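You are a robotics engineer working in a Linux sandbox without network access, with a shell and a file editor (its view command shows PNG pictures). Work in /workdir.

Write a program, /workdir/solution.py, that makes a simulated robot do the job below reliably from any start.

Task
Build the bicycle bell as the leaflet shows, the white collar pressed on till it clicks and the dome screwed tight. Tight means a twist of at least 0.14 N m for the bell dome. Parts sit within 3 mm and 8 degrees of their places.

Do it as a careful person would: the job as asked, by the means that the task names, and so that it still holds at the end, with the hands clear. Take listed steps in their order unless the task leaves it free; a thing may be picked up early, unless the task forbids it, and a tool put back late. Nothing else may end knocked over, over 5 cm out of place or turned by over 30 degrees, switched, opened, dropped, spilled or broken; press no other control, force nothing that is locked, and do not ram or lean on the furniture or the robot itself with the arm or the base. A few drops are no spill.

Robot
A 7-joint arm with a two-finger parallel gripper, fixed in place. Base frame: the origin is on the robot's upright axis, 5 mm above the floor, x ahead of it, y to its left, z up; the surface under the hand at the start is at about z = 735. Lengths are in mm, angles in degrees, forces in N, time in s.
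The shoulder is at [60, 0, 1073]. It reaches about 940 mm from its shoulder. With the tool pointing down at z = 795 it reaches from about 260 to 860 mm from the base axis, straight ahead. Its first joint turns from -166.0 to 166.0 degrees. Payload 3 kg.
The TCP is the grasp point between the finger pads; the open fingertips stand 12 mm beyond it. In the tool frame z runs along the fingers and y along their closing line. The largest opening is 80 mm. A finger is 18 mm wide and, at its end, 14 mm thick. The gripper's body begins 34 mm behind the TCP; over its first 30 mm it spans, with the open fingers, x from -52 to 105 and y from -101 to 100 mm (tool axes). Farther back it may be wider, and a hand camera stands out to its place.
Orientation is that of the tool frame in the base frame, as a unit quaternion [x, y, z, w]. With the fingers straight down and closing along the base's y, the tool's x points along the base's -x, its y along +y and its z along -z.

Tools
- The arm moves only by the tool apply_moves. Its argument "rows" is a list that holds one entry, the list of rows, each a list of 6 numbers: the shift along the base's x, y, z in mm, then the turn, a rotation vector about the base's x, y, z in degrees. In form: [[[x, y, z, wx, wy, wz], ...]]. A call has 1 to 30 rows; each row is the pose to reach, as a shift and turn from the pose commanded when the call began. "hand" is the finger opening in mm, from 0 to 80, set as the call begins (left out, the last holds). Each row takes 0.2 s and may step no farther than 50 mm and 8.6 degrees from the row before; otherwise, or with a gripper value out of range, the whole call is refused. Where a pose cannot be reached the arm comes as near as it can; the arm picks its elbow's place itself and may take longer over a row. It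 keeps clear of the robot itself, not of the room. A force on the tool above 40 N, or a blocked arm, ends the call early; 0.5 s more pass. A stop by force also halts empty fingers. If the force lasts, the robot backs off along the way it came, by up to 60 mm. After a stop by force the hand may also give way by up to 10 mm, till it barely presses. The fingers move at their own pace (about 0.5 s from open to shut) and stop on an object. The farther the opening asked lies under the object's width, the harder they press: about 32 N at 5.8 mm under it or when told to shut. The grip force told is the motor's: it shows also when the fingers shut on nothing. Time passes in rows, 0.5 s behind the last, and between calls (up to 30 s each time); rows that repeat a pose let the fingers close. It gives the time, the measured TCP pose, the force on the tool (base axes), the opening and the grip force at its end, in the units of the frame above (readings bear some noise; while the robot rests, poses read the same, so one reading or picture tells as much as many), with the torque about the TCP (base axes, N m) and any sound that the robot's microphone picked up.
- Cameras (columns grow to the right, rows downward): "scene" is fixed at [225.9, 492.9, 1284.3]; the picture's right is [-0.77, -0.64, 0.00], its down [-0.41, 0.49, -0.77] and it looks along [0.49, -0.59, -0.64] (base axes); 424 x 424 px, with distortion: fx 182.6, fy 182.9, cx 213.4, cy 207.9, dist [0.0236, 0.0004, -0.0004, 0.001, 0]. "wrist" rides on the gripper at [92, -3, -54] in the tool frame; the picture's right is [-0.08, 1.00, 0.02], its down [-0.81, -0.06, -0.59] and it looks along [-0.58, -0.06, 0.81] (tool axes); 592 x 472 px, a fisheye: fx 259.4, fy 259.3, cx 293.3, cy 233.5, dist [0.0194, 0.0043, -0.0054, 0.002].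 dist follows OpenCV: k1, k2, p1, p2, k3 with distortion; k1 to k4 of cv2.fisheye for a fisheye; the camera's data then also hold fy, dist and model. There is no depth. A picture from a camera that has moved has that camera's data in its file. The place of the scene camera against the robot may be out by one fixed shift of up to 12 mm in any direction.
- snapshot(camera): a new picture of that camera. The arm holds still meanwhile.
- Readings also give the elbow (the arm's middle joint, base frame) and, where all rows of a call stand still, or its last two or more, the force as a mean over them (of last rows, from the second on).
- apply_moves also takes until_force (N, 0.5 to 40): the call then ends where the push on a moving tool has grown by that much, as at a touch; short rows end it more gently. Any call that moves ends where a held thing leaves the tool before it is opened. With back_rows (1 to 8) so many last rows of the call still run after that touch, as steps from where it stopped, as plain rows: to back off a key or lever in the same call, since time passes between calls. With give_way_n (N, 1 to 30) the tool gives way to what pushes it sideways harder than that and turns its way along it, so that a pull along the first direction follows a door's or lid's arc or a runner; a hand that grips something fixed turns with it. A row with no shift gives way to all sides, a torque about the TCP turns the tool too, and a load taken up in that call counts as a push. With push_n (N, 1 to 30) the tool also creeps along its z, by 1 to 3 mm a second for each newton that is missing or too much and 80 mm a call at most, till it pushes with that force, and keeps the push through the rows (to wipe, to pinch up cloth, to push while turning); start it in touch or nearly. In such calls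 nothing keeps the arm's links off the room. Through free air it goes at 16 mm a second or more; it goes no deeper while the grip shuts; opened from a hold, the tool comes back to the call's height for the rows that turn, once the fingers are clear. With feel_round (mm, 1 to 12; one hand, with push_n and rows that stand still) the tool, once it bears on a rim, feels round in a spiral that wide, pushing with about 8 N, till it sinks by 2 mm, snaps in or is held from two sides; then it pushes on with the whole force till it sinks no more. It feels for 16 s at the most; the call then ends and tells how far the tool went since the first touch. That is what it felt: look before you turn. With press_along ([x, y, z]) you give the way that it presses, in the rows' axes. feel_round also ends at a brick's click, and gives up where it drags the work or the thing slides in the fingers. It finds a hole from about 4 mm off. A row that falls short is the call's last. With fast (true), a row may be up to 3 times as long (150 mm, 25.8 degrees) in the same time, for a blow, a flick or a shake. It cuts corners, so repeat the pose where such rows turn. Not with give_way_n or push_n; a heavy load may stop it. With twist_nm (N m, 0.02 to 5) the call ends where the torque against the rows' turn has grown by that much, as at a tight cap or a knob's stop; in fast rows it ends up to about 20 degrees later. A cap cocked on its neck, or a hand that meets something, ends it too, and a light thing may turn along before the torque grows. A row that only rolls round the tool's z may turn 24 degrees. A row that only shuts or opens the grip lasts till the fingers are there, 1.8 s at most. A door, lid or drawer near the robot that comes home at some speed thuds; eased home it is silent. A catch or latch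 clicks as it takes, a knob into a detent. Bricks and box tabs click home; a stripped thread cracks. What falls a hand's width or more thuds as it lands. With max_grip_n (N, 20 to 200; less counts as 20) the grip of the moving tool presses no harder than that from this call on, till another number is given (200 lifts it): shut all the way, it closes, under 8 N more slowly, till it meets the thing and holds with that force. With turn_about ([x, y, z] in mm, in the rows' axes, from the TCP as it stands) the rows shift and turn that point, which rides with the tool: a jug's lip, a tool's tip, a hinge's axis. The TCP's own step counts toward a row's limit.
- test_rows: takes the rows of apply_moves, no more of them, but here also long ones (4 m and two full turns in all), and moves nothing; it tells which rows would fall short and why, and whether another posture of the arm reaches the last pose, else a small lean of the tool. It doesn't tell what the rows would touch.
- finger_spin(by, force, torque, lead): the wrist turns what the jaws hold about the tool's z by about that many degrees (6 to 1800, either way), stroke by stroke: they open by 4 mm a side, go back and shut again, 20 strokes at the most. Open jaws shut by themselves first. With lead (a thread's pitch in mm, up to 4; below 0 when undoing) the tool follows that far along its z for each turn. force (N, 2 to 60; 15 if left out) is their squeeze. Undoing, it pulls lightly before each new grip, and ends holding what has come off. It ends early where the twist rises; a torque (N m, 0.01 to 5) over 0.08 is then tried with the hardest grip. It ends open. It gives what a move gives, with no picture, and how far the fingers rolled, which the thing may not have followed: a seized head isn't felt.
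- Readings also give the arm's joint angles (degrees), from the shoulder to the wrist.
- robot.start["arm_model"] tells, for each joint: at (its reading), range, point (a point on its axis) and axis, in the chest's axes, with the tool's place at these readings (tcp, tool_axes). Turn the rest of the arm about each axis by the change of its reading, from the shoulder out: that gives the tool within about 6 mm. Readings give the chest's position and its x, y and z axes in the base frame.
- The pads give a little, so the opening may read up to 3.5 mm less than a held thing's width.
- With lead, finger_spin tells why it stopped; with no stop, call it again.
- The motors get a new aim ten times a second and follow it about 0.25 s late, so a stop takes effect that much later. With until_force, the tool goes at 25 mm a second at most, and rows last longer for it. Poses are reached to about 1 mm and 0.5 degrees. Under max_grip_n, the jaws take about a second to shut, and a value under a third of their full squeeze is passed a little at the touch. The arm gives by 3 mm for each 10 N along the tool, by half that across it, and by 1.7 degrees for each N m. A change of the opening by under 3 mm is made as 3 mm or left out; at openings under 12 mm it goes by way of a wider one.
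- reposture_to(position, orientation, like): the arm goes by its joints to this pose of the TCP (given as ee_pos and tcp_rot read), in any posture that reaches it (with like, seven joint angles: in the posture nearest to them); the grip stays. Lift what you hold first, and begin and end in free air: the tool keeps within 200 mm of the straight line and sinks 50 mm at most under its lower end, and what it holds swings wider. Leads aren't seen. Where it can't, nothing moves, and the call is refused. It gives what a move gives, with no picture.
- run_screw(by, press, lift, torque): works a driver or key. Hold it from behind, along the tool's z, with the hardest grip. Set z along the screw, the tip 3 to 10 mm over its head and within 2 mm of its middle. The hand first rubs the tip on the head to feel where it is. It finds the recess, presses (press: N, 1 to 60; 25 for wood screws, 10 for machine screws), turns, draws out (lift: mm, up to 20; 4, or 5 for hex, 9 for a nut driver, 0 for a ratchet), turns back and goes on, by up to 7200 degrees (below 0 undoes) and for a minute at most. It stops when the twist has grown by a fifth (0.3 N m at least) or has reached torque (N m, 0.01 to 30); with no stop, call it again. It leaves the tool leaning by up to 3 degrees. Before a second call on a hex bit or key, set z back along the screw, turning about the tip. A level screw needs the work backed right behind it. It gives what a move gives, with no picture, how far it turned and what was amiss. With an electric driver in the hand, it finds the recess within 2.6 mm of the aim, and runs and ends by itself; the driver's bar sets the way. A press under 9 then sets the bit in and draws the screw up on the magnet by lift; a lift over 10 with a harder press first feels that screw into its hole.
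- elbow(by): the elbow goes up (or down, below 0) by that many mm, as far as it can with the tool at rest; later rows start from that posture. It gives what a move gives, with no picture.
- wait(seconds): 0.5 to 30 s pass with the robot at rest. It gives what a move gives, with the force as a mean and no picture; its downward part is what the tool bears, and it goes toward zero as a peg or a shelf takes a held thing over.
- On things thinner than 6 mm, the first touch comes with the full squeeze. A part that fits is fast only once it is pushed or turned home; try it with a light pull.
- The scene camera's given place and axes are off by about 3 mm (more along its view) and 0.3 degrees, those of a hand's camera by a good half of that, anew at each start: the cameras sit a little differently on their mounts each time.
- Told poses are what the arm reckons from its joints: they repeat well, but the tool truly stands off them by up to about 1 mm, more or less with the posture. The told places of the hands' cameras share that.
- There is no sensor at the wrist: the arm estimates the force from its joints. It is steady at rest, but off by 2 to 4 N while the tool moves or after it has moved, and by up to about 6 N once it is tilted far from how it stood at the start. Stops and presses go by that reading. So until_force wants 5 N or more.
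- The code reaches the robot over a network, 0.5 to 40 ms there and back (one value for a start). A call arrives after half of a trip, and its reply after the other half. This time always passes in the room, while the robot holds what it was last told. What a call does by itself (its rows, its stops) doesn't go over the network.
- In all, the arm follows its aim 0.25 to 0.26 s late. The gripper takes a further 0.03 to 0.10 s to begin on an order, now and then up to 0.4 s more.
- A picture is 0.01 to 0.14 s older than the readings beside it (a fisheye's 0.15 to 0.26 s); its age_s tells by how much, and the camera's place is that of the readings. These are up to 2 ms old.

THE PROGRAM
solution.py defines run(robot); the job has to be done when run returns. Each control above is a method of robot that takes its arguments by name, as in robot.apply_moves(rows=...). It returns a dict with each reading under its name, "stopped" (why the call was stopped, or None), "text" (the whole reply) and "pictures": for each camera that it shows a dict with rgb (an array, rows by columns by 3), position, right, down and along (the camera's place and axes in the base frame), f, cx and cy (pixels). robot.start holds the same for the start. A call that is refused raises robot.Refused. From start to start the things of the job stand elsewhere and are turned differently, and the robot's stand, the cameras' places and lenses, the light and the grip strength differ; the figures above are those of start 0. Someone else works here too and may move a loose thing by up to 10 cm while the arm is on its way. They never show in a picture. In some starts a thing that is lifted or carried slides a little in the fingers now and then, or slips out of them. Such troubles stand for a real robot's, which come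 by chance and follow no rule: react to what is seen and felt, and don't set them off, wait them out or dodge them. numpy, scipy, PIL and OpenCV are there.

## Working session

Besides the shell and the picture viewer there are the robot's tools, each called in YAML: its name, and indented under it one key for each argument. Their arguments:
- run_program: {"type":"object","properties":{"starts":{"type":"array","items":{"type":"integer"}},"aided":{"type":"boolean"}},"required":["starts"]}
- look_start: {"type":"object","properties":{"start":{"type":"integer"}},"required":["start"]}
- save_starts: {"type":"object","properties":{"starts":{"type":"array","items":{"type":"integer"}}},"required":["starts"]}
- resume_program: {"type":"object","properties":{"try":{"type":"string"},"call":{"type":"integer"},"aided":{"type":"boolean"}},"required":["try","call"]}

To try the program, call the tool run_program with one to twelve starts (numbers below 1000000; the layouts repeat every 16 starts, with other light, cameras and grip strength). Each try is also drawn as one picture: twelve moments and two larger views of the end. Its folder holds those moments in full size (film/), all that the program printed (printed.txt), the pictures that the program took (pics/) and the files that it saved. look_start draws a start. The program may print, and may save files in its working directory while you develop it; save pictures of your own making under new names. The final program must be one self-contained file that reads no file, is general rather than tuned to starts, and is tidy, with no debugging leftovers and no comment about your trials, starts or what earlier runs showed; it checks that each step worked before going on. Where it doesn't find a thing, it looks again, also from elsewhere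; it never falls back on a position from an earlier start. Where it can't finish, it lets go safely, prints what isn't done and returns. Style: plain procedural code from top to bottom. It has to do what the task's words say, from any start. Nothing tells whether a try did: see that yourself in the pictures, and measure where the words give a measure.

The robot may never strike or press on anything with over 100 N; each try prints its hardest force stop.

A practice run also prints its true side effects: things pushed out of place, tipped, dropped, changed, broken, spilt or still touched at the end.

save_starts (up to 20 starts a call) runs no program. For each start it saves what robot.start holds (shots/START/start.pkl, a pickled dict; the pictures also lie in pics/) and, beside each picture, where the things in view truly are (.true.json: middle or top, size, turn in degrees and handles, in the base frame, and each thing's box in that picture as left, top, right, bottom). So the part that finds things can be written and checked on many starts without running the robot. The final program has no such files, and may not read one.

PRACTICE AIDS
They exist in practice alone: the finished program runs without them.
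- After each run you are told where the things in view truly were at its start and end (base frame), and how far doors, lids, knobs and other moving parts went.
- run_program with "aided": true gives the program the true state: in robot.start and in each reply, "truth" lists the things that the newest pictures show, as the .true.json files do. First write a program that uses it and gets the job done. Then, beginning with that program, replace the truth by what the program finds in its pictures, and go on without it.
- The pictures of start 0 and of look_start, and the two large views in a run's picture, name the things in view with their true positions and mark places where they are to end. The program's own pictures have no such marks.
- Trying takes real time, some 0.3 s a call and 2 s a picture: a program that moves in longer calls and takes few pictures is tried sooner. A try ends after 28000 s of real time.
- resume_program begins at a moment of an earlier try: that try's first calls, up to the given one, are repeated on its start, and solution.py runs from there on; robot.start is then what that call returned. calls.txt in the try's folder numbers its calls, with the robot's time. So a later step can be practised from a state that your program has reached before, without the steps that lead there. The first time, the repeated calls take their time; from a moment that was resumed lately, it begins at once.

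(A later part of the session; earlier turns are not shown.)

View /workdir/my/a.png

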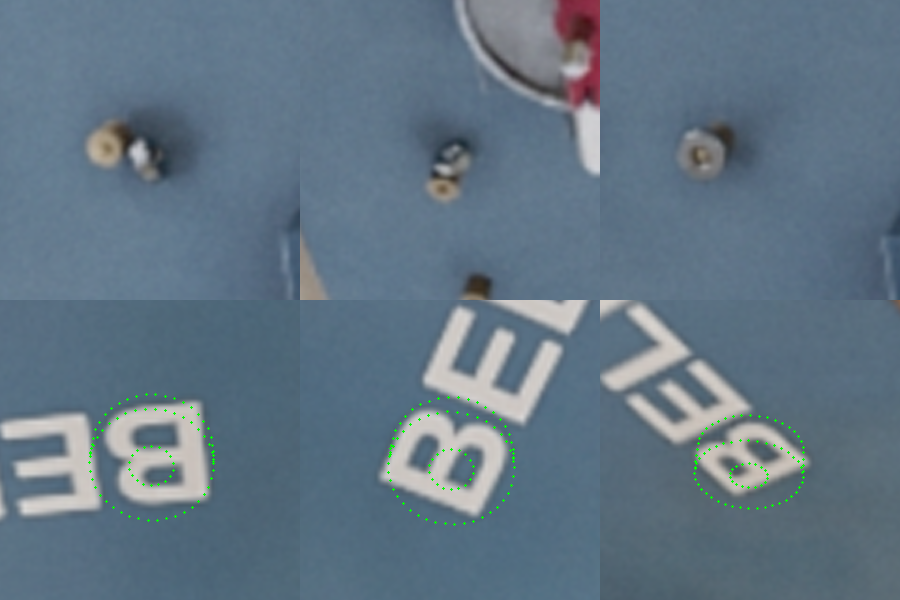

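```bash
cd /workdir && wc -l src/*.py && cat src/10_head.py src/20_models.py src/25_parts.py
```

```text
   87 src/10_head.py
  129 src/20_models.py
   45 src/25_parts.py
  245 src/30_vision.py
  123 src/40_motion.py
  198 src/45_plan.py
  142 src/50_survey.py
  161 src/55_locate.py
  298 src/60_steps.py
 1428 total
"""Builds the bicycle bell: lever, gear, striker arm, two rings, collar, dome.

Things are found by fitting the edges of simple solid models to wrist pictures.
Poses are 4 x 4 matrices in the base frame; lengths are in mm, angles in degrees.
"""
import functools
import itertools
from types import SimpleNamespace

import cv2
import numpy as np
from scipy.optimize import least_squares
from scipy.spatial import ConvexHull
from scipy.spatial.distance import cdist
from scipy.spatial.transform import Rotation

UP = np.array([0.0, 0.0, 1.0])


class Mishap(Exception):
    """A step went wrong, and can be tried again."""


class GiveUp(Exception):
    """The job can't be carried on."""


# ---------------------------------------------------------------- poses

def shift(x=0.0, y=0.0, z=0.0):
    pose = np.eye(4)
    pose[:3, 3] = x, y, z
    return pose


def turn(x=0.0, y=0.0, z=0.0):
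    pose = np.eye(4)
    pose[:3, :3] = cv2.Rodrigues(np.radians([float(x), float(y), float(z)]))[0]
    return pose


def nudged(pose, by=(0, 0, 0), about=(0, 0, 0)):
    """The pose shifted along, and turned on the spot about, the base axes."""
    result = turn(*about) @ pose
    result[:3, 3] = pose[:3, 3] + by
    return result


def apply(pose, points):
    return np.asarray(points, float) @ pose[:3, :3].T + pose[:3, 3]


def inverse(pose):
    return np.linalg.inv(pose)


def bearing(vector):
    return np.degrees(np.arctan2(vector[1], vector[0]))


def wrap(angle, period=360.0):
    return (angle + period / 2) % period - period / 2


def tilt_of(pose):
    return np.degrees(np.arccos(np.clip(pose[2, 2], -1, 1)))


def difference(start, goal):
    """The shift and the rotation vector, in base axes, that lead from one pose to the other."""
    spin = Rotation.from_matrix(goal[:3, :3] @ start[:3, :3].T).as_rotvec(degrees=True)
    return np.r_[goal[:3, 3] - start[:3, 3], spin]


def distance(one, other):
    return np.linalg.norm(one[:3, 3] - other[:3, 3])


def hand_pose(point, heading, lean=0.0):
    """Fingers down at the point, the camera looking toward heading; lean swings the fingers that way."""
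    return shift(*point) @ turn(z=heading) @ turn(y=180 - lean)


def heading_of(tool):
    return bearing(tool[:, 1]) - 90


# ---------------------------------------------------------------- solid models

def polar(radius, angles):
    angles = np.radians(angles)
    return radius * np.stack([np.cos(angles), np.sin(angles)], -1)


def prism(outline, low, high):
    return np.array([(x, y, z) for x, y in outline for z in (low, high)], float)


def box(xs, ys, zs):
    return np.array(list(itertools.product(xs, ys, zs)), float)


def lathe(profile, at=(0, 0), sides=24):
    """A round body about an upright axis, from (radius, height) pairs."""
    angles = np.arange(sides) * 360 / sides
    return np.array([(x, y, z) for radius, z in profile
                     for x, y in polar(radius / np.cos(np.pi / sides), angles) + at])


def solid(pieces, circles=(), colour=None, spacing=1.0):
    """Samples the edges of a union of convex pieces.

    circles are the mouths of holes: (radius, height, +1 on top or -1 beneath).
    colour holds the ranges of lightness, redness and yellowness, as logarithms against the board's blue.
    """
    hulls = [ConvexHull(piece) for piece in pieces]
    planes = [np.unique(hull.equations.round(5), axis=0) for hull in hulls]
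    samples, flesh = [], []
    for index, hull in enumerate(hulls):
        rows = []
        for face, others in enumerate(hull.neighbors):
            for corner, other in enumerate(others):
                one, two = hull.equations[[face, other], :3]
                if other > face and one @ two < 0.9999:
                    a, b = hull.points[np.delete(hull.simplices[face], corner)]
                    length = np.linalg.norm(b - a)
                    count = max(1, round(length / spacing))
                    rows += [(a + (b - a) * (i + 0.5) / count, (b - a) / length, one, two) for i in range(count)]
        rows = np.array(rows)
        flesh.append(0.7 * rows[:, 0] + 0.3 * hull.points.mean(0))
        for other, side in itertools.product(planes[:index] + planes[index + 1:], (0.2, -0.2)):
            beside = rows[:, 0] + side * (rows[:, 2] - rows[:, 3])
            rows = rows[(beside @ other[:, :3].T + other[:, 3]).max(1) > 0]
        samples.append(rows)
    for radius, height, side in circles:
        samples.append(np.array([((radius * c, radius * s, height), (-s, c, 0), side * UP, np.zeros(3))
                                 for c, s in polar(1, np.arange(0, 360, 20))]))
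    flesh = np.vstack(flesh)
    return {"edges": np.vstack(samples), "planes": planes, "corners": np.vstack(pieces), "colour": colour,
            "flesh": flesh[::1 + len(flesh) // 50]}


def inside(model, points):
    columns = np.vstack([points.T, np.ones(len(points))])
    return np.any([(planes @ columns).max(0) < 0 for planes in model["planes"]], axis=0)


# The stand and the board have their origin on the board's top face, x along the bar, y toward the leaflet.
TABLE = 735.0           # roughly, in the base frame
BOARD_THICKNESS = 12.0
PLATE_TOP = 19.5
FLOOR = 62.4            # the dish's floor above the board
RIM = FLOOR + 4.0
PIN_TOP = FLOOR + 6.6
POST_TOP = FLOOR + 24.2
LEVER_PIN = (-13.0, -6.0)
GEAR_PIN = (0.0, 14.0)
ARM_PIN = 16.0
PITCH = 0.8
THREAD = 1440           # about how far the dome turns before it is home

STAND = solid(
    [box((-59, 59), (-42, 42), (0, PLATE_TOP)),
     apply(shift(z=44) @ turn(y=90), lathe([(10.8, -58), (10.8, 58)])),
     box((-53, -43), (-14, 14), (PLATE_TOP, 44)), box((43, 53), (-14, 14), (PLATE_TOP, 44)),
     lathe([(27.5, FLOOR - 2), (27.5, FLOOR)], sides=48),
     lathe([(2.5, FLOOR), (2.5, POST_TOP - 1.5), (1.3, POST_TOP)], sides=16)]
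    + [lathe([(1.8, FLOOR), (1.8, PIN_TOP - 1.5), (0.8, PIN_TOP)], pin, 12) for pin in (LEVER_PIN, GEAR_PIN)]
    + [prism([*polar(26.0, [a, a + 8]), *polar(27.55, [a, a + 8])], FLOOR, RIM) for a in range(238, 566, 8)],
    spacing=2.5)
PLATE = solid([box((-61, 61), (-44, 44), (0, PLATE_TOP))], spacing=2.5)  # with its rounded rim, which hardly shows
BOARD = solid([box((-230, 230), (-120, 120), (-0.1, 0))], spacing=6.0)
PEGS = np.array([(-168, 50, 9.1), (-105, 50, 9.1), (100, 50, 10.1), (107.5, -55, 10.1), (163.3, -55, 10.1)])
BLOCK = np.array([-157.8, -55.3, 8.3])
HANDLE = [(-45, 0), (-45, 21), (-42, 29), (-34, 32), (34, 32), (42, 29), (45, 21), (45, 0)]
# Edges of the block, the board and its handles: x, y, the heights of foot and top, and the way they face.
PROPS = [(BLOCK[0] + x, BLOCK[1] + y, 0, BLOCK[2], bearing((x, y))) for x, y in ((0, -17), (20, 0), (0, 17), (-20, 0))]
PROPS += [(x, -120, -BOARD_THICKNESS, 0, -90) for x in (-150, 0, 150)]
PROPS += [(x, y, 0, 35, bearing((-x, 0))) for x in (219, -219) for y in (0, -12, 12)]
ROD = lathe([(1.2, -3), (3.2, -1), (3.2, 1), (1.2, 3)], sides=8)
KIT = solid([box((-230, 230), (-120, 120), (-BOARD_THICKNESS, 0)), box((-20, 20), (-17, 17), (-8.3, 0)) + BLOCK]
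            + [lathe([(4.8, 0), (4.8, z)], (x, y), 12) for x, y, z in PEGS]
            + [np.vstack([ROD + (x, *a), ROD + (x, *b)]) for x in (-222.3, 222.3) for a, b in zip(HANDLE, HANDLE[1:])],
            spacing=4.0)
ROOM = solid([box((-500, 500), (-500, 400), (-80, -BOARD_THICKNESS)),
              np.array([(x, *yz) for x in (-260, 260) for yz in ((132, -12), (400, -12), (266, 260))])], spacing=20.0)

# A part has its origin at the lower end of its bore.
LEVER = solid([lathe([(4.5, 0), (4.5, 6)]), box((-29, 0), (-3.5, 3.5), (0, 2.4)),
               box((-31, -28.5), (-7, 7), (0, 12)), prism([(0, -2), (0, 2), *polar(19.5, [-6, 6, 18, 30])], 0, 2.4)],
              [(2.3, 6, 1), (2.3, 0, -1)], [(-2, -0.4), (0.15, 0.5), (0.2, 0.75)])
GEAR = solid([lathe([(9.7, 3), (9.7, 6.2)], sides=48), lathe([(3.7, 0), (3.7, 3)])],
             [(2.1, 6.2, 1), (2.1, 0, -1)], [(-1.8, 1.2), (0.25, 0.85), (0.85, 4)])
GEAR["edges"] = GEAR["edges"][abs(np.hypot(*GEAR["edges"][:, 0, :2].T) - 3.7) > 1]  # the pinion hardly shows
ARM = solid([box((-21.5, 21.5), (-4.9, 4.9), (7.5, 10)), lathe([(6, 7.5), (6, 10)]), lathe([(4.7, 0), (4.7, 7.5)])]
            + [lathe([(1.6, 10), (1.6, 14.8), (0.7, 16)], (x, 0), 10) for x in (-ARM_PIN, ARM_PIN)],
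            [(2.7, 10, 1), (2.7, 0, -1)], [(-1.8, 0.8), (0.6, 4), (0.2, 3)])
RING = solid([lathe([(6.5, 0), (6.5, 4)], sides=40)],
             [(2.3, 4, 1), (2.3, 0, -1)], [(-0.6, 1.5), (0.15, 0.45), (0.18, 0.6)])
COLLAR = solid([lathe([(6, 0), (6, 7)], sides=40)],
               [(2.6, 7, 1), (2.6, 0, -1)], [(-0.1, 1.5), (0.15, 0.42), (0.18, 0.5)])
DOME = solid([lathe([(29, 0), (29, 7.5), (28.3, 10), (26.8, 13.3), (24.8, 16), (21.5, 18.8), (16, 21), (8, 22.2)],
                    sides=72)], [], [(-1.5, 0.8), (-2, 0.05), (0.15, 1.2)], spacing=3.0)

# A finger's pad, in tool axes, with its face at y = 0. Its end is rounded.
TIP = 12.0
CORNER = 5.2
PAD_OUTLINE = [(side * x, z) for side in (-1, 1)
               for x, z in [(8.9, -5.6), *(polar(CORNER, [0, 30, 60, 90]) + (8.9 - CORNER, TIP - CORNER))]]
PAD = solid([np.array([(x, y, z) for x, z in PAD_OUTLINE for y in (0, 8.7)])])
HAND_BODY = [np.vstack([box((-21, 21), (-101, 101), [-34]), box((-32, 32), (-103, 103), [-105])]),
             box((-52, 0), (-16, 16), (-80, -42)), box((-55, 70), (-101, 101), (-200, -105)),
             np.array([(x, y, z) for x, z in ((96, -45), (108, -65), (85, -85), (25, -100), (25, -85), (72, -56))
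                       for y in (-20, 20)])]


@functools.lru_cache
def hand_model(width, spread, margin):
    """The hand as it opens from width by spread, grown by the margin everywhere but at the fingertips."""
    out, room = spread / 2 + margin, 2 * margin
    pad = np.array([(x + margin * np.sign(x), y, z) for x, z in PAD_OUTLINE for y in (0, 14 + out)])
    shank = np.vstack([box((-9 - margin, 9 + margin), (8, 16 + out), [-5]),
                       box((-10.5 - margin, 10.5 + margin), (12, 27 + out), (-22, -34))])
    jaws = [(piece + (0, width / 2, 0)) * (1, side, 1) for piece in (pad, shank) for side in (-1, 1)]
    body = [(piece[:, None] + box(*[(-room, room)] * 3)).reshape(-1, 3) for piece in HAND_BODY]
    return solid(jaws + body if margin else jaws, spacing=10.0)


def list_parts():
    """The parts in the leaflet's order.

    seat: its place on the stand. entry: how far above the seat its bore meets the pin.
    period: the turn after which it looks the same (0 if round). heading: the hand's best heading over the stand.
    holder: the kit's peg for it, where it is looked for first. rests: the ways it can lie on a flat face.
    grips, the best first: (x and z of the gripped point, closing axis, width, the fingertips' depth under the point).
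    end: where it is pinched to turn it straight, if it can swing round.
    """
    def part(name, model, seat, pin_top, period, heading, holder, rests, grips, end=None):
        return SimpleNamespace(name=name, model=model, seat=seat, entry=pin_top - seat[2, 3], period=period,
                               heading=heading, holder=holder, rests=[turn(), *rests], grips=grips, end=end,
                               pose=None, doubted=np.eye(4), bumps=0, taken=False, done=False)

    return [
        part("lever", LEVER, shift(*LEVER_PIN, FLOOR) @ turn(z=61), PIN_TOP, 360, 61, None,
             [turn(y=169), turn(x=90) @ turn(z=-5), turn(x=-90) @ turn(z=-3)],
             [(-4, 4.2, 1, 9, 2.2), (-5.7, 2, 0, 50.5, 4), (-29.7, 6, 1, 14, 4), (0, 3, 2, 6, 4)], (-29.7, 0, 6)),
        part("gear", GEAR, shift(*GEAR_PIN, FLOOR), PIN_TOP, 0, 90, PEGS[1],
             [turn(x=180), turn(x=90)], [(0, 4.6, 1, 19.5, 2.8), (0, 3.1, 2, 6.2, 2)]),
        part("striker arm", ARM, shift(z=FLOOR), POST_TOP, 180, 90, PEGS[0],
             [turn(x=76), turn(x=132)],
             [(0, 9, 0, 43, 4.5), (0, 9, 1, 12, 3), (16, 9, 1, 9.8, 3), (-16, 9, 1, 9.8, 3), (0, 5, 2, 10, 4)],
             (18, 0, 8.3)),
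        *[part(f"{side} ring", RING, shift(x, 0, FLOOR + 10), FLOOR + 16, 0, 180, peg,
               [turn(x=90)], [(0, 2, 1, 13, 4), (0, 2, 2, 4, 3)], (x / 8, 0, -1))
          for side, x, peg in (("left", -ARM_PIN, PEGS[4]), ("right", ARM_PIN, PEGS[3]))],
        part("collar", COLLAR, shift(z=FLOOR + 10), POST_TOP, 0, 180, PEGS[2],
             [turn(x=90)], [(0, 3.5, 1, 12, 2.9), (0, 3.5, 2, 7, 3), (0, 5.5, 1, 12, 1)]),
        part("dome", DOME, shift(z=FLOOR + 8), FLOOR + 12, 0, 105, None,
             [turn(x=180)], [(0, 5, 1, 58, 3.8)])]
```

```bash
cd /workdir && cat src/55_locate.py
```

```text
def lying(part, rest, yaw, spot):
    """The part's pose with its middle over the spot, resting at the spot's height."""
    pose = turn(z=yaw) @ rest
    corners = apply(pose, part.model["corners"])
    return nudged(pose, spot - [*(corners.min(0) + corners.max(0))[:2] / 2, corners[:, 2].min()])


def middle(part, pose):
    return apply(pose, part.model["flesh"]).mean(0)


def turned_over(part, pose):
    return pose @ shift(z=part.model["corners"][:, 2].max()) @ turn(x=180)


def supports(job, eye, point):
    """Where the line of sight through the point passes over faces that a part can lie on, the highest first."""
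    faces = [(job.stand @ shift(z=FLOOR), (24, 24), 5), (job.stand @ shift(z=PLATE_TOP), (59, 42), 6),
             (job.board @ shift(*BLOCK), (20, 17), 30), (job.board, (230, 120), 25),
             (job.board @ shift(z=-BOARD_THICKNESS), (900, 900), 0)]
    for face, half, doubt in faces:
        spot = eye + (point - eye) * (eye[2] - face[2, 3] - 5) / (eye[2] - point[2]) - 5 * UP
        beyond = (np.abs(apply(inverse(face), spot)[:2]) - half).max()
        if beyond < doubt:
            yield spot
        if beyond < -doubt:
            return


def can_lean(job, part, pose):
    """Whether something bears the part in this pose, and props it if it is aslant; a bare peg must not pass for it."""
    centre, points = middle(part, pose), apply(pose, part.model["edges"][:, 0])
    lowest = points[:, 2].min()
    return (any(lowest > spot[2] - 2.5 for spot in supports(job, centre + 200 * UP, centre))
            and not is_clear(part.model, pose, np.outer((-2, -4, -7), UP), obstacles(job, part))
            and (abs(tilt_of(pose) - 90) < 25 or cdist(raised_points(job, part, lowest + 2), points).min() < 5)
            and (part.period or cdist(apply(job.board, PEGS)[:, :2], [centre[:2]]).min() > 5)
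            and has_room(job, part, nudged(pose, 2 * UP)))


def has_room(job, part, pose):
    flesh = apply(pose, part.model["flesh"])
    return all(inside(model, apply(inverse(where), flesh)).mean() < 0.15 for model, where in obstacles(job, part))


def identify(job, views, part, point, reach):
    """The best resting pose within reach of the line of sight through the point, as (score, pose)."""
    eye, screens = views[0]["pose"][:3, 3], [(STAND, job.stand)]
    shifts = grid(reach, 1.6 * np.linalg.norm(point - eye) / views[0]["focal"][0])
    cases = [(spot, rest, shifts, -0.05 * (abs(rest[2, 2]) < 0.999))
             for spot in supports(job, eye, point) for rest in part.rests]
    if part.holder is not None:
        cases += [(peg, part.rests[0], grid(3, 0.75), 0.1) for peg in apply(job.board, PEGS)
                  if np.linalg.norm(peg - point) < reach + 12]
    fits = [(0.0, shift(*point))]
    for spot, rest, shifts, bonus in cases:
        period = part.period if abs(rest[2, 2]) > 0.999 else 360
        poses = [lying(part, rest, yaw, spot) for yaw in range(0, period or 1, 8 if part.period else 20)]
        rough = search(views, part.model, poses, shifts, detail=40)[1]
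        score, pose = refine(views, part.model, rough, (2, 2, 0, 0, 0, 8 * bool(period)), screens)
        if has_room(job, part, pose):
            fits.append((score + bonus * (score > 0.35), pose))
    return best_of(fits)


def measure(job, views, part, point):
    """The part's pose near the point in close views, resting or leaning on something, as (score, pose)."""
    screens = fixtures(job) + [(other.model, other.pose) for other in job.parts if other.done]
    plain, pose = identify(job, views, part, point, 5 + np.ptp(part.model["corners"][:, 0]) / 6)
    score = min(plain, own_match(views, part.model, pose, screens) + 0.02)
    if len(views) != 2:
        for merit, free in (refine(views, part.model, pose, (3, 3, 3, 15, 15, 8), screens, (5, 4, 3, 2)),
                            search_freely(views, part.model, point, screens)):
            merit = min(merit, own_match(views, part.model, free, screens) + 0.02) - 0.06
            if merit > score and can_lean(job, part, free):
                score, pose = merit, free
    if part.model is RING or part.model is COLLAR:
        rival = SimpleNamespace(**{**vars(part), "model": COLLAR if part.model is RING else RING})
        if identify(job, views, rival, middle(part, pose), 4)[0] > max(score, plain) + 0.02:
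            score = 0
        # Their two faces look alike; the collar's top is kept track of from its last pose.
        top = part.pose[:3, 2] if part.model is COLLAR and part.pose is not None else UP
        if pose[:3, 2] @ top < 0:
            pose = turned_over(part, pose)
    return score, pose


def novelty(view, earlier, ground):
    """How much the ground has changed between two views from the same place, from 0 to 1."""
    if np.linalg.norm(difference(view["pose"], earlier["pose"])) > 10:
        return 0.0
    now, then = (cv2.blur(tint(one, project(one, ground)), (3, 3)) for one in (view, earlier))
    now -= np.median(now - then, axis=(0, 1))
    near = np.ones((3, 3))
    return np.clip(np.maximum(now - cv2.dilate(then, near), cv2.erode(then, near) - now).max(-1) / 0.1 - 0.7, 0, 1)


def sightings(job, view, part):
    """The poses at which the part may show in a wide view, the likeliest first."""
    cell, eye = 1.5, view["pose"][:3, 3]
    xs, ys = np.arange(-420, 420, cell), np.arange(-300, 150, cell)
    ground = apply(job.board, box(xs, ys, [12]).reshape(len(xs), -1, 3))
    share = likeness(view, ground, part.model)
    size = np.ptp(part.model["corners"], axis=0)
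    blur = min(size[:2]) / 4 / cell
    fresh = cv2.GaussianBlur(share * novelty(view, job.first_view, ground), (0, 0), blur)
    for line in (np.ones((1, 61)), np.ones((61, 1))):
        share -= cv2.morphologyEx(share, cv2.MORPH_OPEN, line)
    blobs = cv2.GaussianBlur(share, (0, 0), blur) - cv2.GaussianBlur(share, (0, 0), 3 * blur) + 2 * fresh
    for x, y, _ in job.clutter["edges"][::6, 0]:
        blobs[np.ix_(np.abs(xs - x) < 45, np.abs(ys - y) < 30)] = 0
    peaks = (blobs == cv2.dilate(blobs, np.ones((13, 13)))) & (blobs > max(0.05, 0.2 * blobs.max()))
    order = np.argsort(-blobs[peaks])
    fits = []
    for point, bonus in zip(ground[peaks][order], np.minimum(fresh[peaks][order], 0.3)):
        known = any(hidden([point + 0.2 * (point - eye)], eye, *other)[0] for other in loose_parts(job, part))
        if not known and len(fits) < (14 if size.max() < 15 else 5):
            score, pose = identify(job, [view], part, point, 2 + size.max() / 2.5)
            fits.append((score + bonus, pose))
    fits.sort(key=lambda pair: distance(pair[1], job.board) / 1500 - pair[0])
    return [pose for score, pose in fits if score > 0.28]


def guesses(job, part):
    """Points where the part may be: where it was last seen, then what looks from ever other places turn up."""
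    if part.pose is not None:
        yield middle(part, part.pose)
    for count, stance in enumerate(WIDE_LOOKS):
        if reachable(over_board(job, *stance)):
            for pose in sightings(job, look_from(job, over_board(job, *stance)), part)[:3]:
                yield middle(part, pose)
        if count == 1:
            yield from apply(job.stand, box((-12, 12), (-12, 12), [FLOOR + 7]))


def inspect(job, part, point):
    """Looks at the point from two sides, and from a third unless the part plainly still is on its holder."""
    views = [look_from(job, tool, 60) for tool in itertools.islice(viewpoints(job, point, STEEP_LOOKS), 2)]
    if len(views) == 2 and not part.taken:
        score, pose = measure(job, views, part, point)
        if score > 0.44 and tilt_of(pose) < 1 and 7 < pose[2, 3] - job.board[2, 3] < 12:
            return score, pose
    views += [look_from(job, tool, 60) for tool in itertools.islice(viewpoints(job, point, SLANT_LOOKS), 1)]
    return measure(job, views, part, point) if views else (0, None)


def locate(job, part):
    """Looks till the part is found; in a second round it need not show so plainly."""
    plain = 0.5 if part.model is DOME else 0.43 if part.model is RING or part.model is COLLAR else 0.28
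    for enough in (plain, 0.75 * plain):
        tried = []
        for point in guesses(job, part):
            if all(np.linalg.norm(point - other) > 5 for other in tried):
                score, pose = inspect(job, part, point)
                part.pose = pose if score > enough else None
                if part.pose is not None:
                    return
                tried.append(point)
    raise GiveUp(f"the {part.name} wasn't found")
```

```bash
cd /workdir && cat src/60_steps.py
```

```text
# ---------------------------------------------------------------- handling a part

def fingers(job):
    return hand_model(round(job.reading["grip_width"]), 0, 0), job.tool


def take_hold(job, part, grip, opening):
    """Shuts the fingers on the part and keeps its pose in the hand."""
    x, z, _, width, _ = grip
    reading = set_fingers(job, 0)
    if not max(width - 4, 1) < reading < width + 2.5:
        set_fingers(job, opening)
        raise Mishap(f"the fingers shut to {reading} mm")
    job.hold, job.width, part.taken = inverse(job.tool) @ part.pose, width, True
    job.hold[1, 3] -= apply(job.hold, (x, 0, z))[1]
    job.load = apply(job.hold, part.model["corners"])


def let_go(job, part, spread):
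    part.pose, job.hold = job.tool @ job.hold, None
    set_fingers(job, job.width + spread)


def go_over(job, part, tool, opening):
    """Brings the fingers over the part and makes sure that it is still there, unless a second search has shown it."""
    above = apply(part.pose, part.model["corners"])[:, 2].max() + TIP + 16 - tool[2, 3]
    travel(job, nudged(tool, above * UP), hand=opening)
    view, screens = look(job), [fingers(job), *fixtures(job)]
    shown = len(seen_edges(view, part.model, part.pose, screens)) > 0.6 * len(seen_edges(view, part.model, part.pose))
    if shown and distance(part.pose, part.doubted) > 2:
        score, pose = search([view], part.model, [part.pose], grid(4, 0.5), screens)
        if score < 0.2 or distance(pose, part.pose) > 2.5:
            part.doubted = part.pose
            raise Mishap("it isn't where it was a moment ago")


def drag(job, part):
    """Slides the part under the fingertips to where it can be taken."""
    tool, by = plan_drag(job, part)
    go_over(job, part, tool, 0)
    align(job, nudged(tool, 4 * UP), slack=1.2)
    lower(job, tool[2, 3] - 1)
    rows = np.outer(np.r_[np.zeros(4), np.linspace(0, 1, 20)], [*by, 0, 0, 0])
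    note(job, job.robot.apply_moves(rows=[rows.tolist()], push_n=5, press_along=[0, 0, -1]))
    part.pose = nudged(part.pose, by)


def pick(job, part):
    plan = plan_pick(job, part)
    if plan is None:
        drag(job, part)
        raise Mishap("it had to be slid into the open")
    tool, grip, opening, aside = plan
    go_over(job, part, tool, opening)
    roomy = opening >= grip[3] + SPREAD and is_clear(hand_model(grip[3], SPREAD, 3), tool, APPROACH + 3 * UP,
                                                     obstacles(job, part))
    try:
        align(job, nudged(tool, (3 if roomy else job.tool[2, 3] - tool[2, 3]) * UP), slack=1.2)
        if lower(job, tool[2, 3]) > 2.5:
            raise Mishap("the fingers met something on the way down")
    except Mishap:
        part.bumps += 1
        raise
    take_hold(job, part, grip, opening)
    part.pose, part.bumps = None, 0
    lift(job, 3 if aside.any() else 10, hold=1)
    if aside.any():
        step(job, [*aside, 0, 0, 0, 0], hold=1)


def check_hold(job, part, view):
    """Measures whether the part has slid, tipped or turned in the fingers."""
    screens, held = [fingers(job)], job.tool @ job.hold
    pivot = job.tool @ shift(z=TIP - 2)
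    turns = itertools.product(range(-24, 25, 2), range(-6, 7, 2)) if part.model is LEVER else [(0, 0)]
    poses = [pivot @ turn(y=tip) @ inverse(pivot) @ held @ turn(z=yaw) for tip, yaw in turns]
    before = search([view], part.model, [held], grid(0, 1, np.arange(-0.8, 0.9, 0.2)), screens)[0]
    score, pose = search([view], part.model, poses, grid(0, 1, np.arange(-8, 2, 0.2)), screens)
    if score > before + 0.06:
        job.hold = inverse(job.tool) @ pose
        job.load = apply(job.hold, part.model["corners"])


def place(job, part):
    """Carries the held part to its pin, feeds it on and lets go."""
    travel(job, aloft(job, plan_place(job, part)[0]))
    view = look(job)
    if not track_stand(job, view, [fingers(job), (part.model, job.tool @ job.hold)]):
        find_stand_anew(job)
        raise Mishap("the stand isn't where it was")
    check_hold(job, part, view)
    tool, short = plan_place(job, part)
    for offset in [(0, 0), *polar(1.1, [0, 180, 90, 270]), *polar(2.0, range(0, 360, 45))]:
        aim = nudged(tool, apply(turn(z=heading_of(tool)), (*offset, part.entry + 2.5)))
        align(job, aim, slack=1.2)
        lower(job, tool[2, 3] + max(short, part.entry - 3.5), [(0, 0), *polar(0.8, [0, 180, 90, 270])])
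        if job.tool[2, 3] - tool[2, 3] < max(short + 0.6, part.entry - 2.5):
            lower(job, tool[2, 3] + short)
            return let_go(job, part, 5)
        lift(job, 3, hold=1)
    raise Mishap("it didn't go onto its pin")


def set_down(job, part):
    tool = plan_set_down(job, part)
    travel(job, nudged(tool, 8 * UP))
    lift(job, 0, hold=2)
    lower(job, tool[2, 3])
    let_go(job, part, SPREAD)
    step(job, [*(-15 * job.tool[:3, 2]), 0, 0, 0], hold=2)


def seat_error(job, part):
    """Looks at the stand: the part's height over its seat and its turn from it, both endless if it isn't there.

    A ring's turn is that about the post, where the striker arm has carried it.
    """
    views = [view_of_stand(job, heading, [(part.model, part.seat)]) for heading in (145, 35)]
    screens = [(STAND, job.stand)] + [(p.model, p.pose) for p in job.parts if p.done and p is not part]
    seat = job.stand @ part.seat
    pivot = job.stand if part.model is RING else seat
    yaws = range(-36, 37, 3) if part.period or part.model is RING else [0]
    poses = [pivot @ turn(z=yaw) @ inverse(pivot) @ seat for yaw in yaws]
    rough = search(views, part.model, poses, grid(1.2, 0.4, np.arange(-5, part.entry + 1, 0.5)), screens)[1]
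    score, pose = refine(views, part.model, rough, (1, 1, 2, 0, 0, 3 * bool(part.period)), screens, (2, 1.5))
    if score < 0.25:
        return np.inf, np.inf
    part.pose = pose
    pointer = pose[:, 3] - pivot[:, 3] if part.model is RING else pose[:, 0]
    return pose[2, 3] - seat[2, 3], wrap(bearing(pointer) - bearing(seat[:, 0]), 180)


def square(job, part, twist):
    """Turns the lever or the striker arm on its pin by shutting the fingers on one end, where that end belongs."""
    tool = job.stand @ part.seat @ hand_pose(np.add(part.end, TIP * UP), 0)
    travel(job, nudged(tool, 12 * UP), hand=min(22 + 1.1 * abs(twist), 60))
    align(job, nudged(tool, 7 * UP), slack=1.2)
    if lower(job, tool[2, 3]):
        raise Mishap("the fingers met something on the way down")
    set_fingers(job, 0)
    set_fingers(job, 22)


def is_seated(job, part):
    """Whether the part sits in its place; one that is merely turned on its pin is set straight."""
    height, twist = seat_error(job, part)
    if part.end and height < 2.2 and abs(twist) > 3.5:
        square(job, part, twist)
        height, twist = seat_error(job, part)
    return height < (12 if part.model is COLLAR else 2.2) and abs(twist) < 5.5


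# ---------------------------------------------------------------- the steps of the job

STROKE = 100            # the turn that the fingers can make without meeting the lever's thumb pad
TIGHT = 0.2             # N m, with a margin over what is asked for


def straighten(job, part):
    if not is_seated(job, part):
        raise Mishap(f"the {part.name} doesn't sit in its place")


def fit(job, part):
    """Puts the part on its pin, from wherever it now is, and sees that it sits there."""
    if job.hold is not None:
        set_down(job, part)
    if not (part.taken and is_seated(job, part)):
        if part.model is RING and any(other.taken for other in job.parts if other.model is RING):
            straighten(job, job.parts[2])
        locate(job, part)
        pick(job, part)
        place(job, part)
        straighten(job, part)
    part.done = True


def press(job, collar):
    """Pushes on the collar's top, one finger each side of the post, till it clicks.

    A collar that goes all the way down without a click is upside down, and is taken off again.
    """
    if not collar.done:
        fit(job, collar)
    view_of_stand(job)
    tool = job.stand @ hand_pose((0, 0, POST_TOP + TIP + 2), 180)
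    travel(job, nudged(tool, 4 * UP), hand=7.5)
    align(job, tool, slack=1.2)
    free = job.reading["force"][2]
    for _ in range(40):
        if job.clicked or lift(job, -1.0, hold=1)["force"][2] - free > 31:
            break
    lift(job, 25)
    if not job.clicked:
        collar.done = False
        if seat_error(job, collar)[0] < 0.7:
            collar.pose = turned_over(collar, collar.pose)
            pick(job, collar)
        raise Mishap("it didn't click")


def turn_dome(job, warily):
    """Turns the held dome clockwise by one stroke; True if the twist rose well above that of free running first."""
    end, rise = job.turned + STROKE, 0.0
    while job.turned < end:
        angle = min(1.2 if warily or rise > 0.12 else 20 if job.turned < THREAD - 180 else 6, end - job.turned)
        job.twists.append(step(job, [0, 0, 0, 0, 0, -angle], pace=10)["wrist_torque"][2])
        job.turned += angle
        free = np.median(job.twists)
        rise = job.twists[-1] - free
        if np.mean(job.twists[-2:]) - free > 0.28 or rise > 0.36:
            return True
    return False


def tighten(job, dome):
    """Screws the dome down, till it is seen to be home and resists a fresh grip at once.

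    The twist on it is what the wrist is relieved of as the fingers open.
    """
    if not dome.done:
        fit(job, dome)
    elif job.hold is not None:
        let_go(job, dome, SPREAD)
    resisted = False
    for stroke in range(26):
        if resisted or stroke % 5 == 0:
            height = seat_error(job, dome)[0]
            if np.isinf(height):
                dome.done = False
                raise Mishap("it can't be made out on the post")
            tool = dome.pose @ hand_pose((0, 0, TIP + 2.5), dome.heading)
            travel(job, tool, hand=58 + SPREAD)
        else:
            tool = nudged(tool, -PITCH * STROKE / 360 * UP)
            step(job, difference(job.tool, tool) * [0, 0, 0, 0, 0, 1], pace=11)
        align(job, tool)
        take_hold(job, dome, dome.grips[0], 58 + SPREAD)
        lift(job, -1.2)
        start, again = job.turned, resisted
        resisted = turn_dome(job, again)
        twist = lift(job, 1.0)["wrist_torque"][2]
        let_go(job, dome, SPREAD)
        twist -= job.reading["wrist_torque"][2]
        if resisted and again and job.turned - start <= 12 and twist > TIGHT:
            if height > -2.2:
                raise GiveUp("the dome jams before it is down")
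            print(f"dome: tight at {twist:.2f} N m")
            return
    raise GiveUp("the dome doesn't get tight")


def loosen(job):
    """Opens fingers that have shut on something they weren't meant to carry."""
    if job.hold is None and job.reading["grasp_force"] > 5:
        set_fingers(job, min(job.reading["grip_width"] + 6, 80))


def persist(job, action, part):
    for _ in range(4 if action is straighten else 24):
        try:
            loosen(job)
            return action(job, part)
        except Mishap as mishap:
            print(f"{part.name}: {mishap}")
    raise GiveUp(f"every try to {action.__name__} the {part.name} went wrong")


def clear_away(job, part):
    """Lets go of whatever is held, where it can't fall, and takes the hand away from the work."""
    loosen(job)
    if job.hold is not None and part.done:
        let_go(job, part, SPREAD)
    elif job.hold is not None:
        set_down(job, part)
    if job.clutter is not None:
        travel(job, over_board(job))


def run(robot):
    job = SimpleNamespace(robot=robot, parts=list_parts(), mount=np.eye(4), board=None, stand=None, clutter=None,
                          blue=None, hold=None, load=None, width=0, clicked=False, turned=0, twists=[])
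    note(job, robot.start)
    lever, gear, arm, left_ring, right_ring, collar, dome = job.parts
    steps = [(fit, lever), (fit, gear), (fit, arm), (fit, left_ring), (fit, right_ring), (fit, collar),
             (press, collar), (straighten, right_ring), (straighten, lever), (fit, dome), (tighten, dome)]
    try:
        survey(job)
        while steps:
            persist(job, *steps[0])
            steps.pop(0)
        print("The bell is built.")
    except (GiveUp, Mishap, robot.Refused) as trouble:
        print(f"Stopped: {trouble}. Not done:", ", ".join(f"{action.__name__} {part.name}" for action, part in steps))
    try:
        clear_away(job, steps[0][1] if steps else dome)
    except (GiveUp, Mishap, robot.Refused) as trouble:
        print(f"The hand couldn't be taken away: {trouble}")
```

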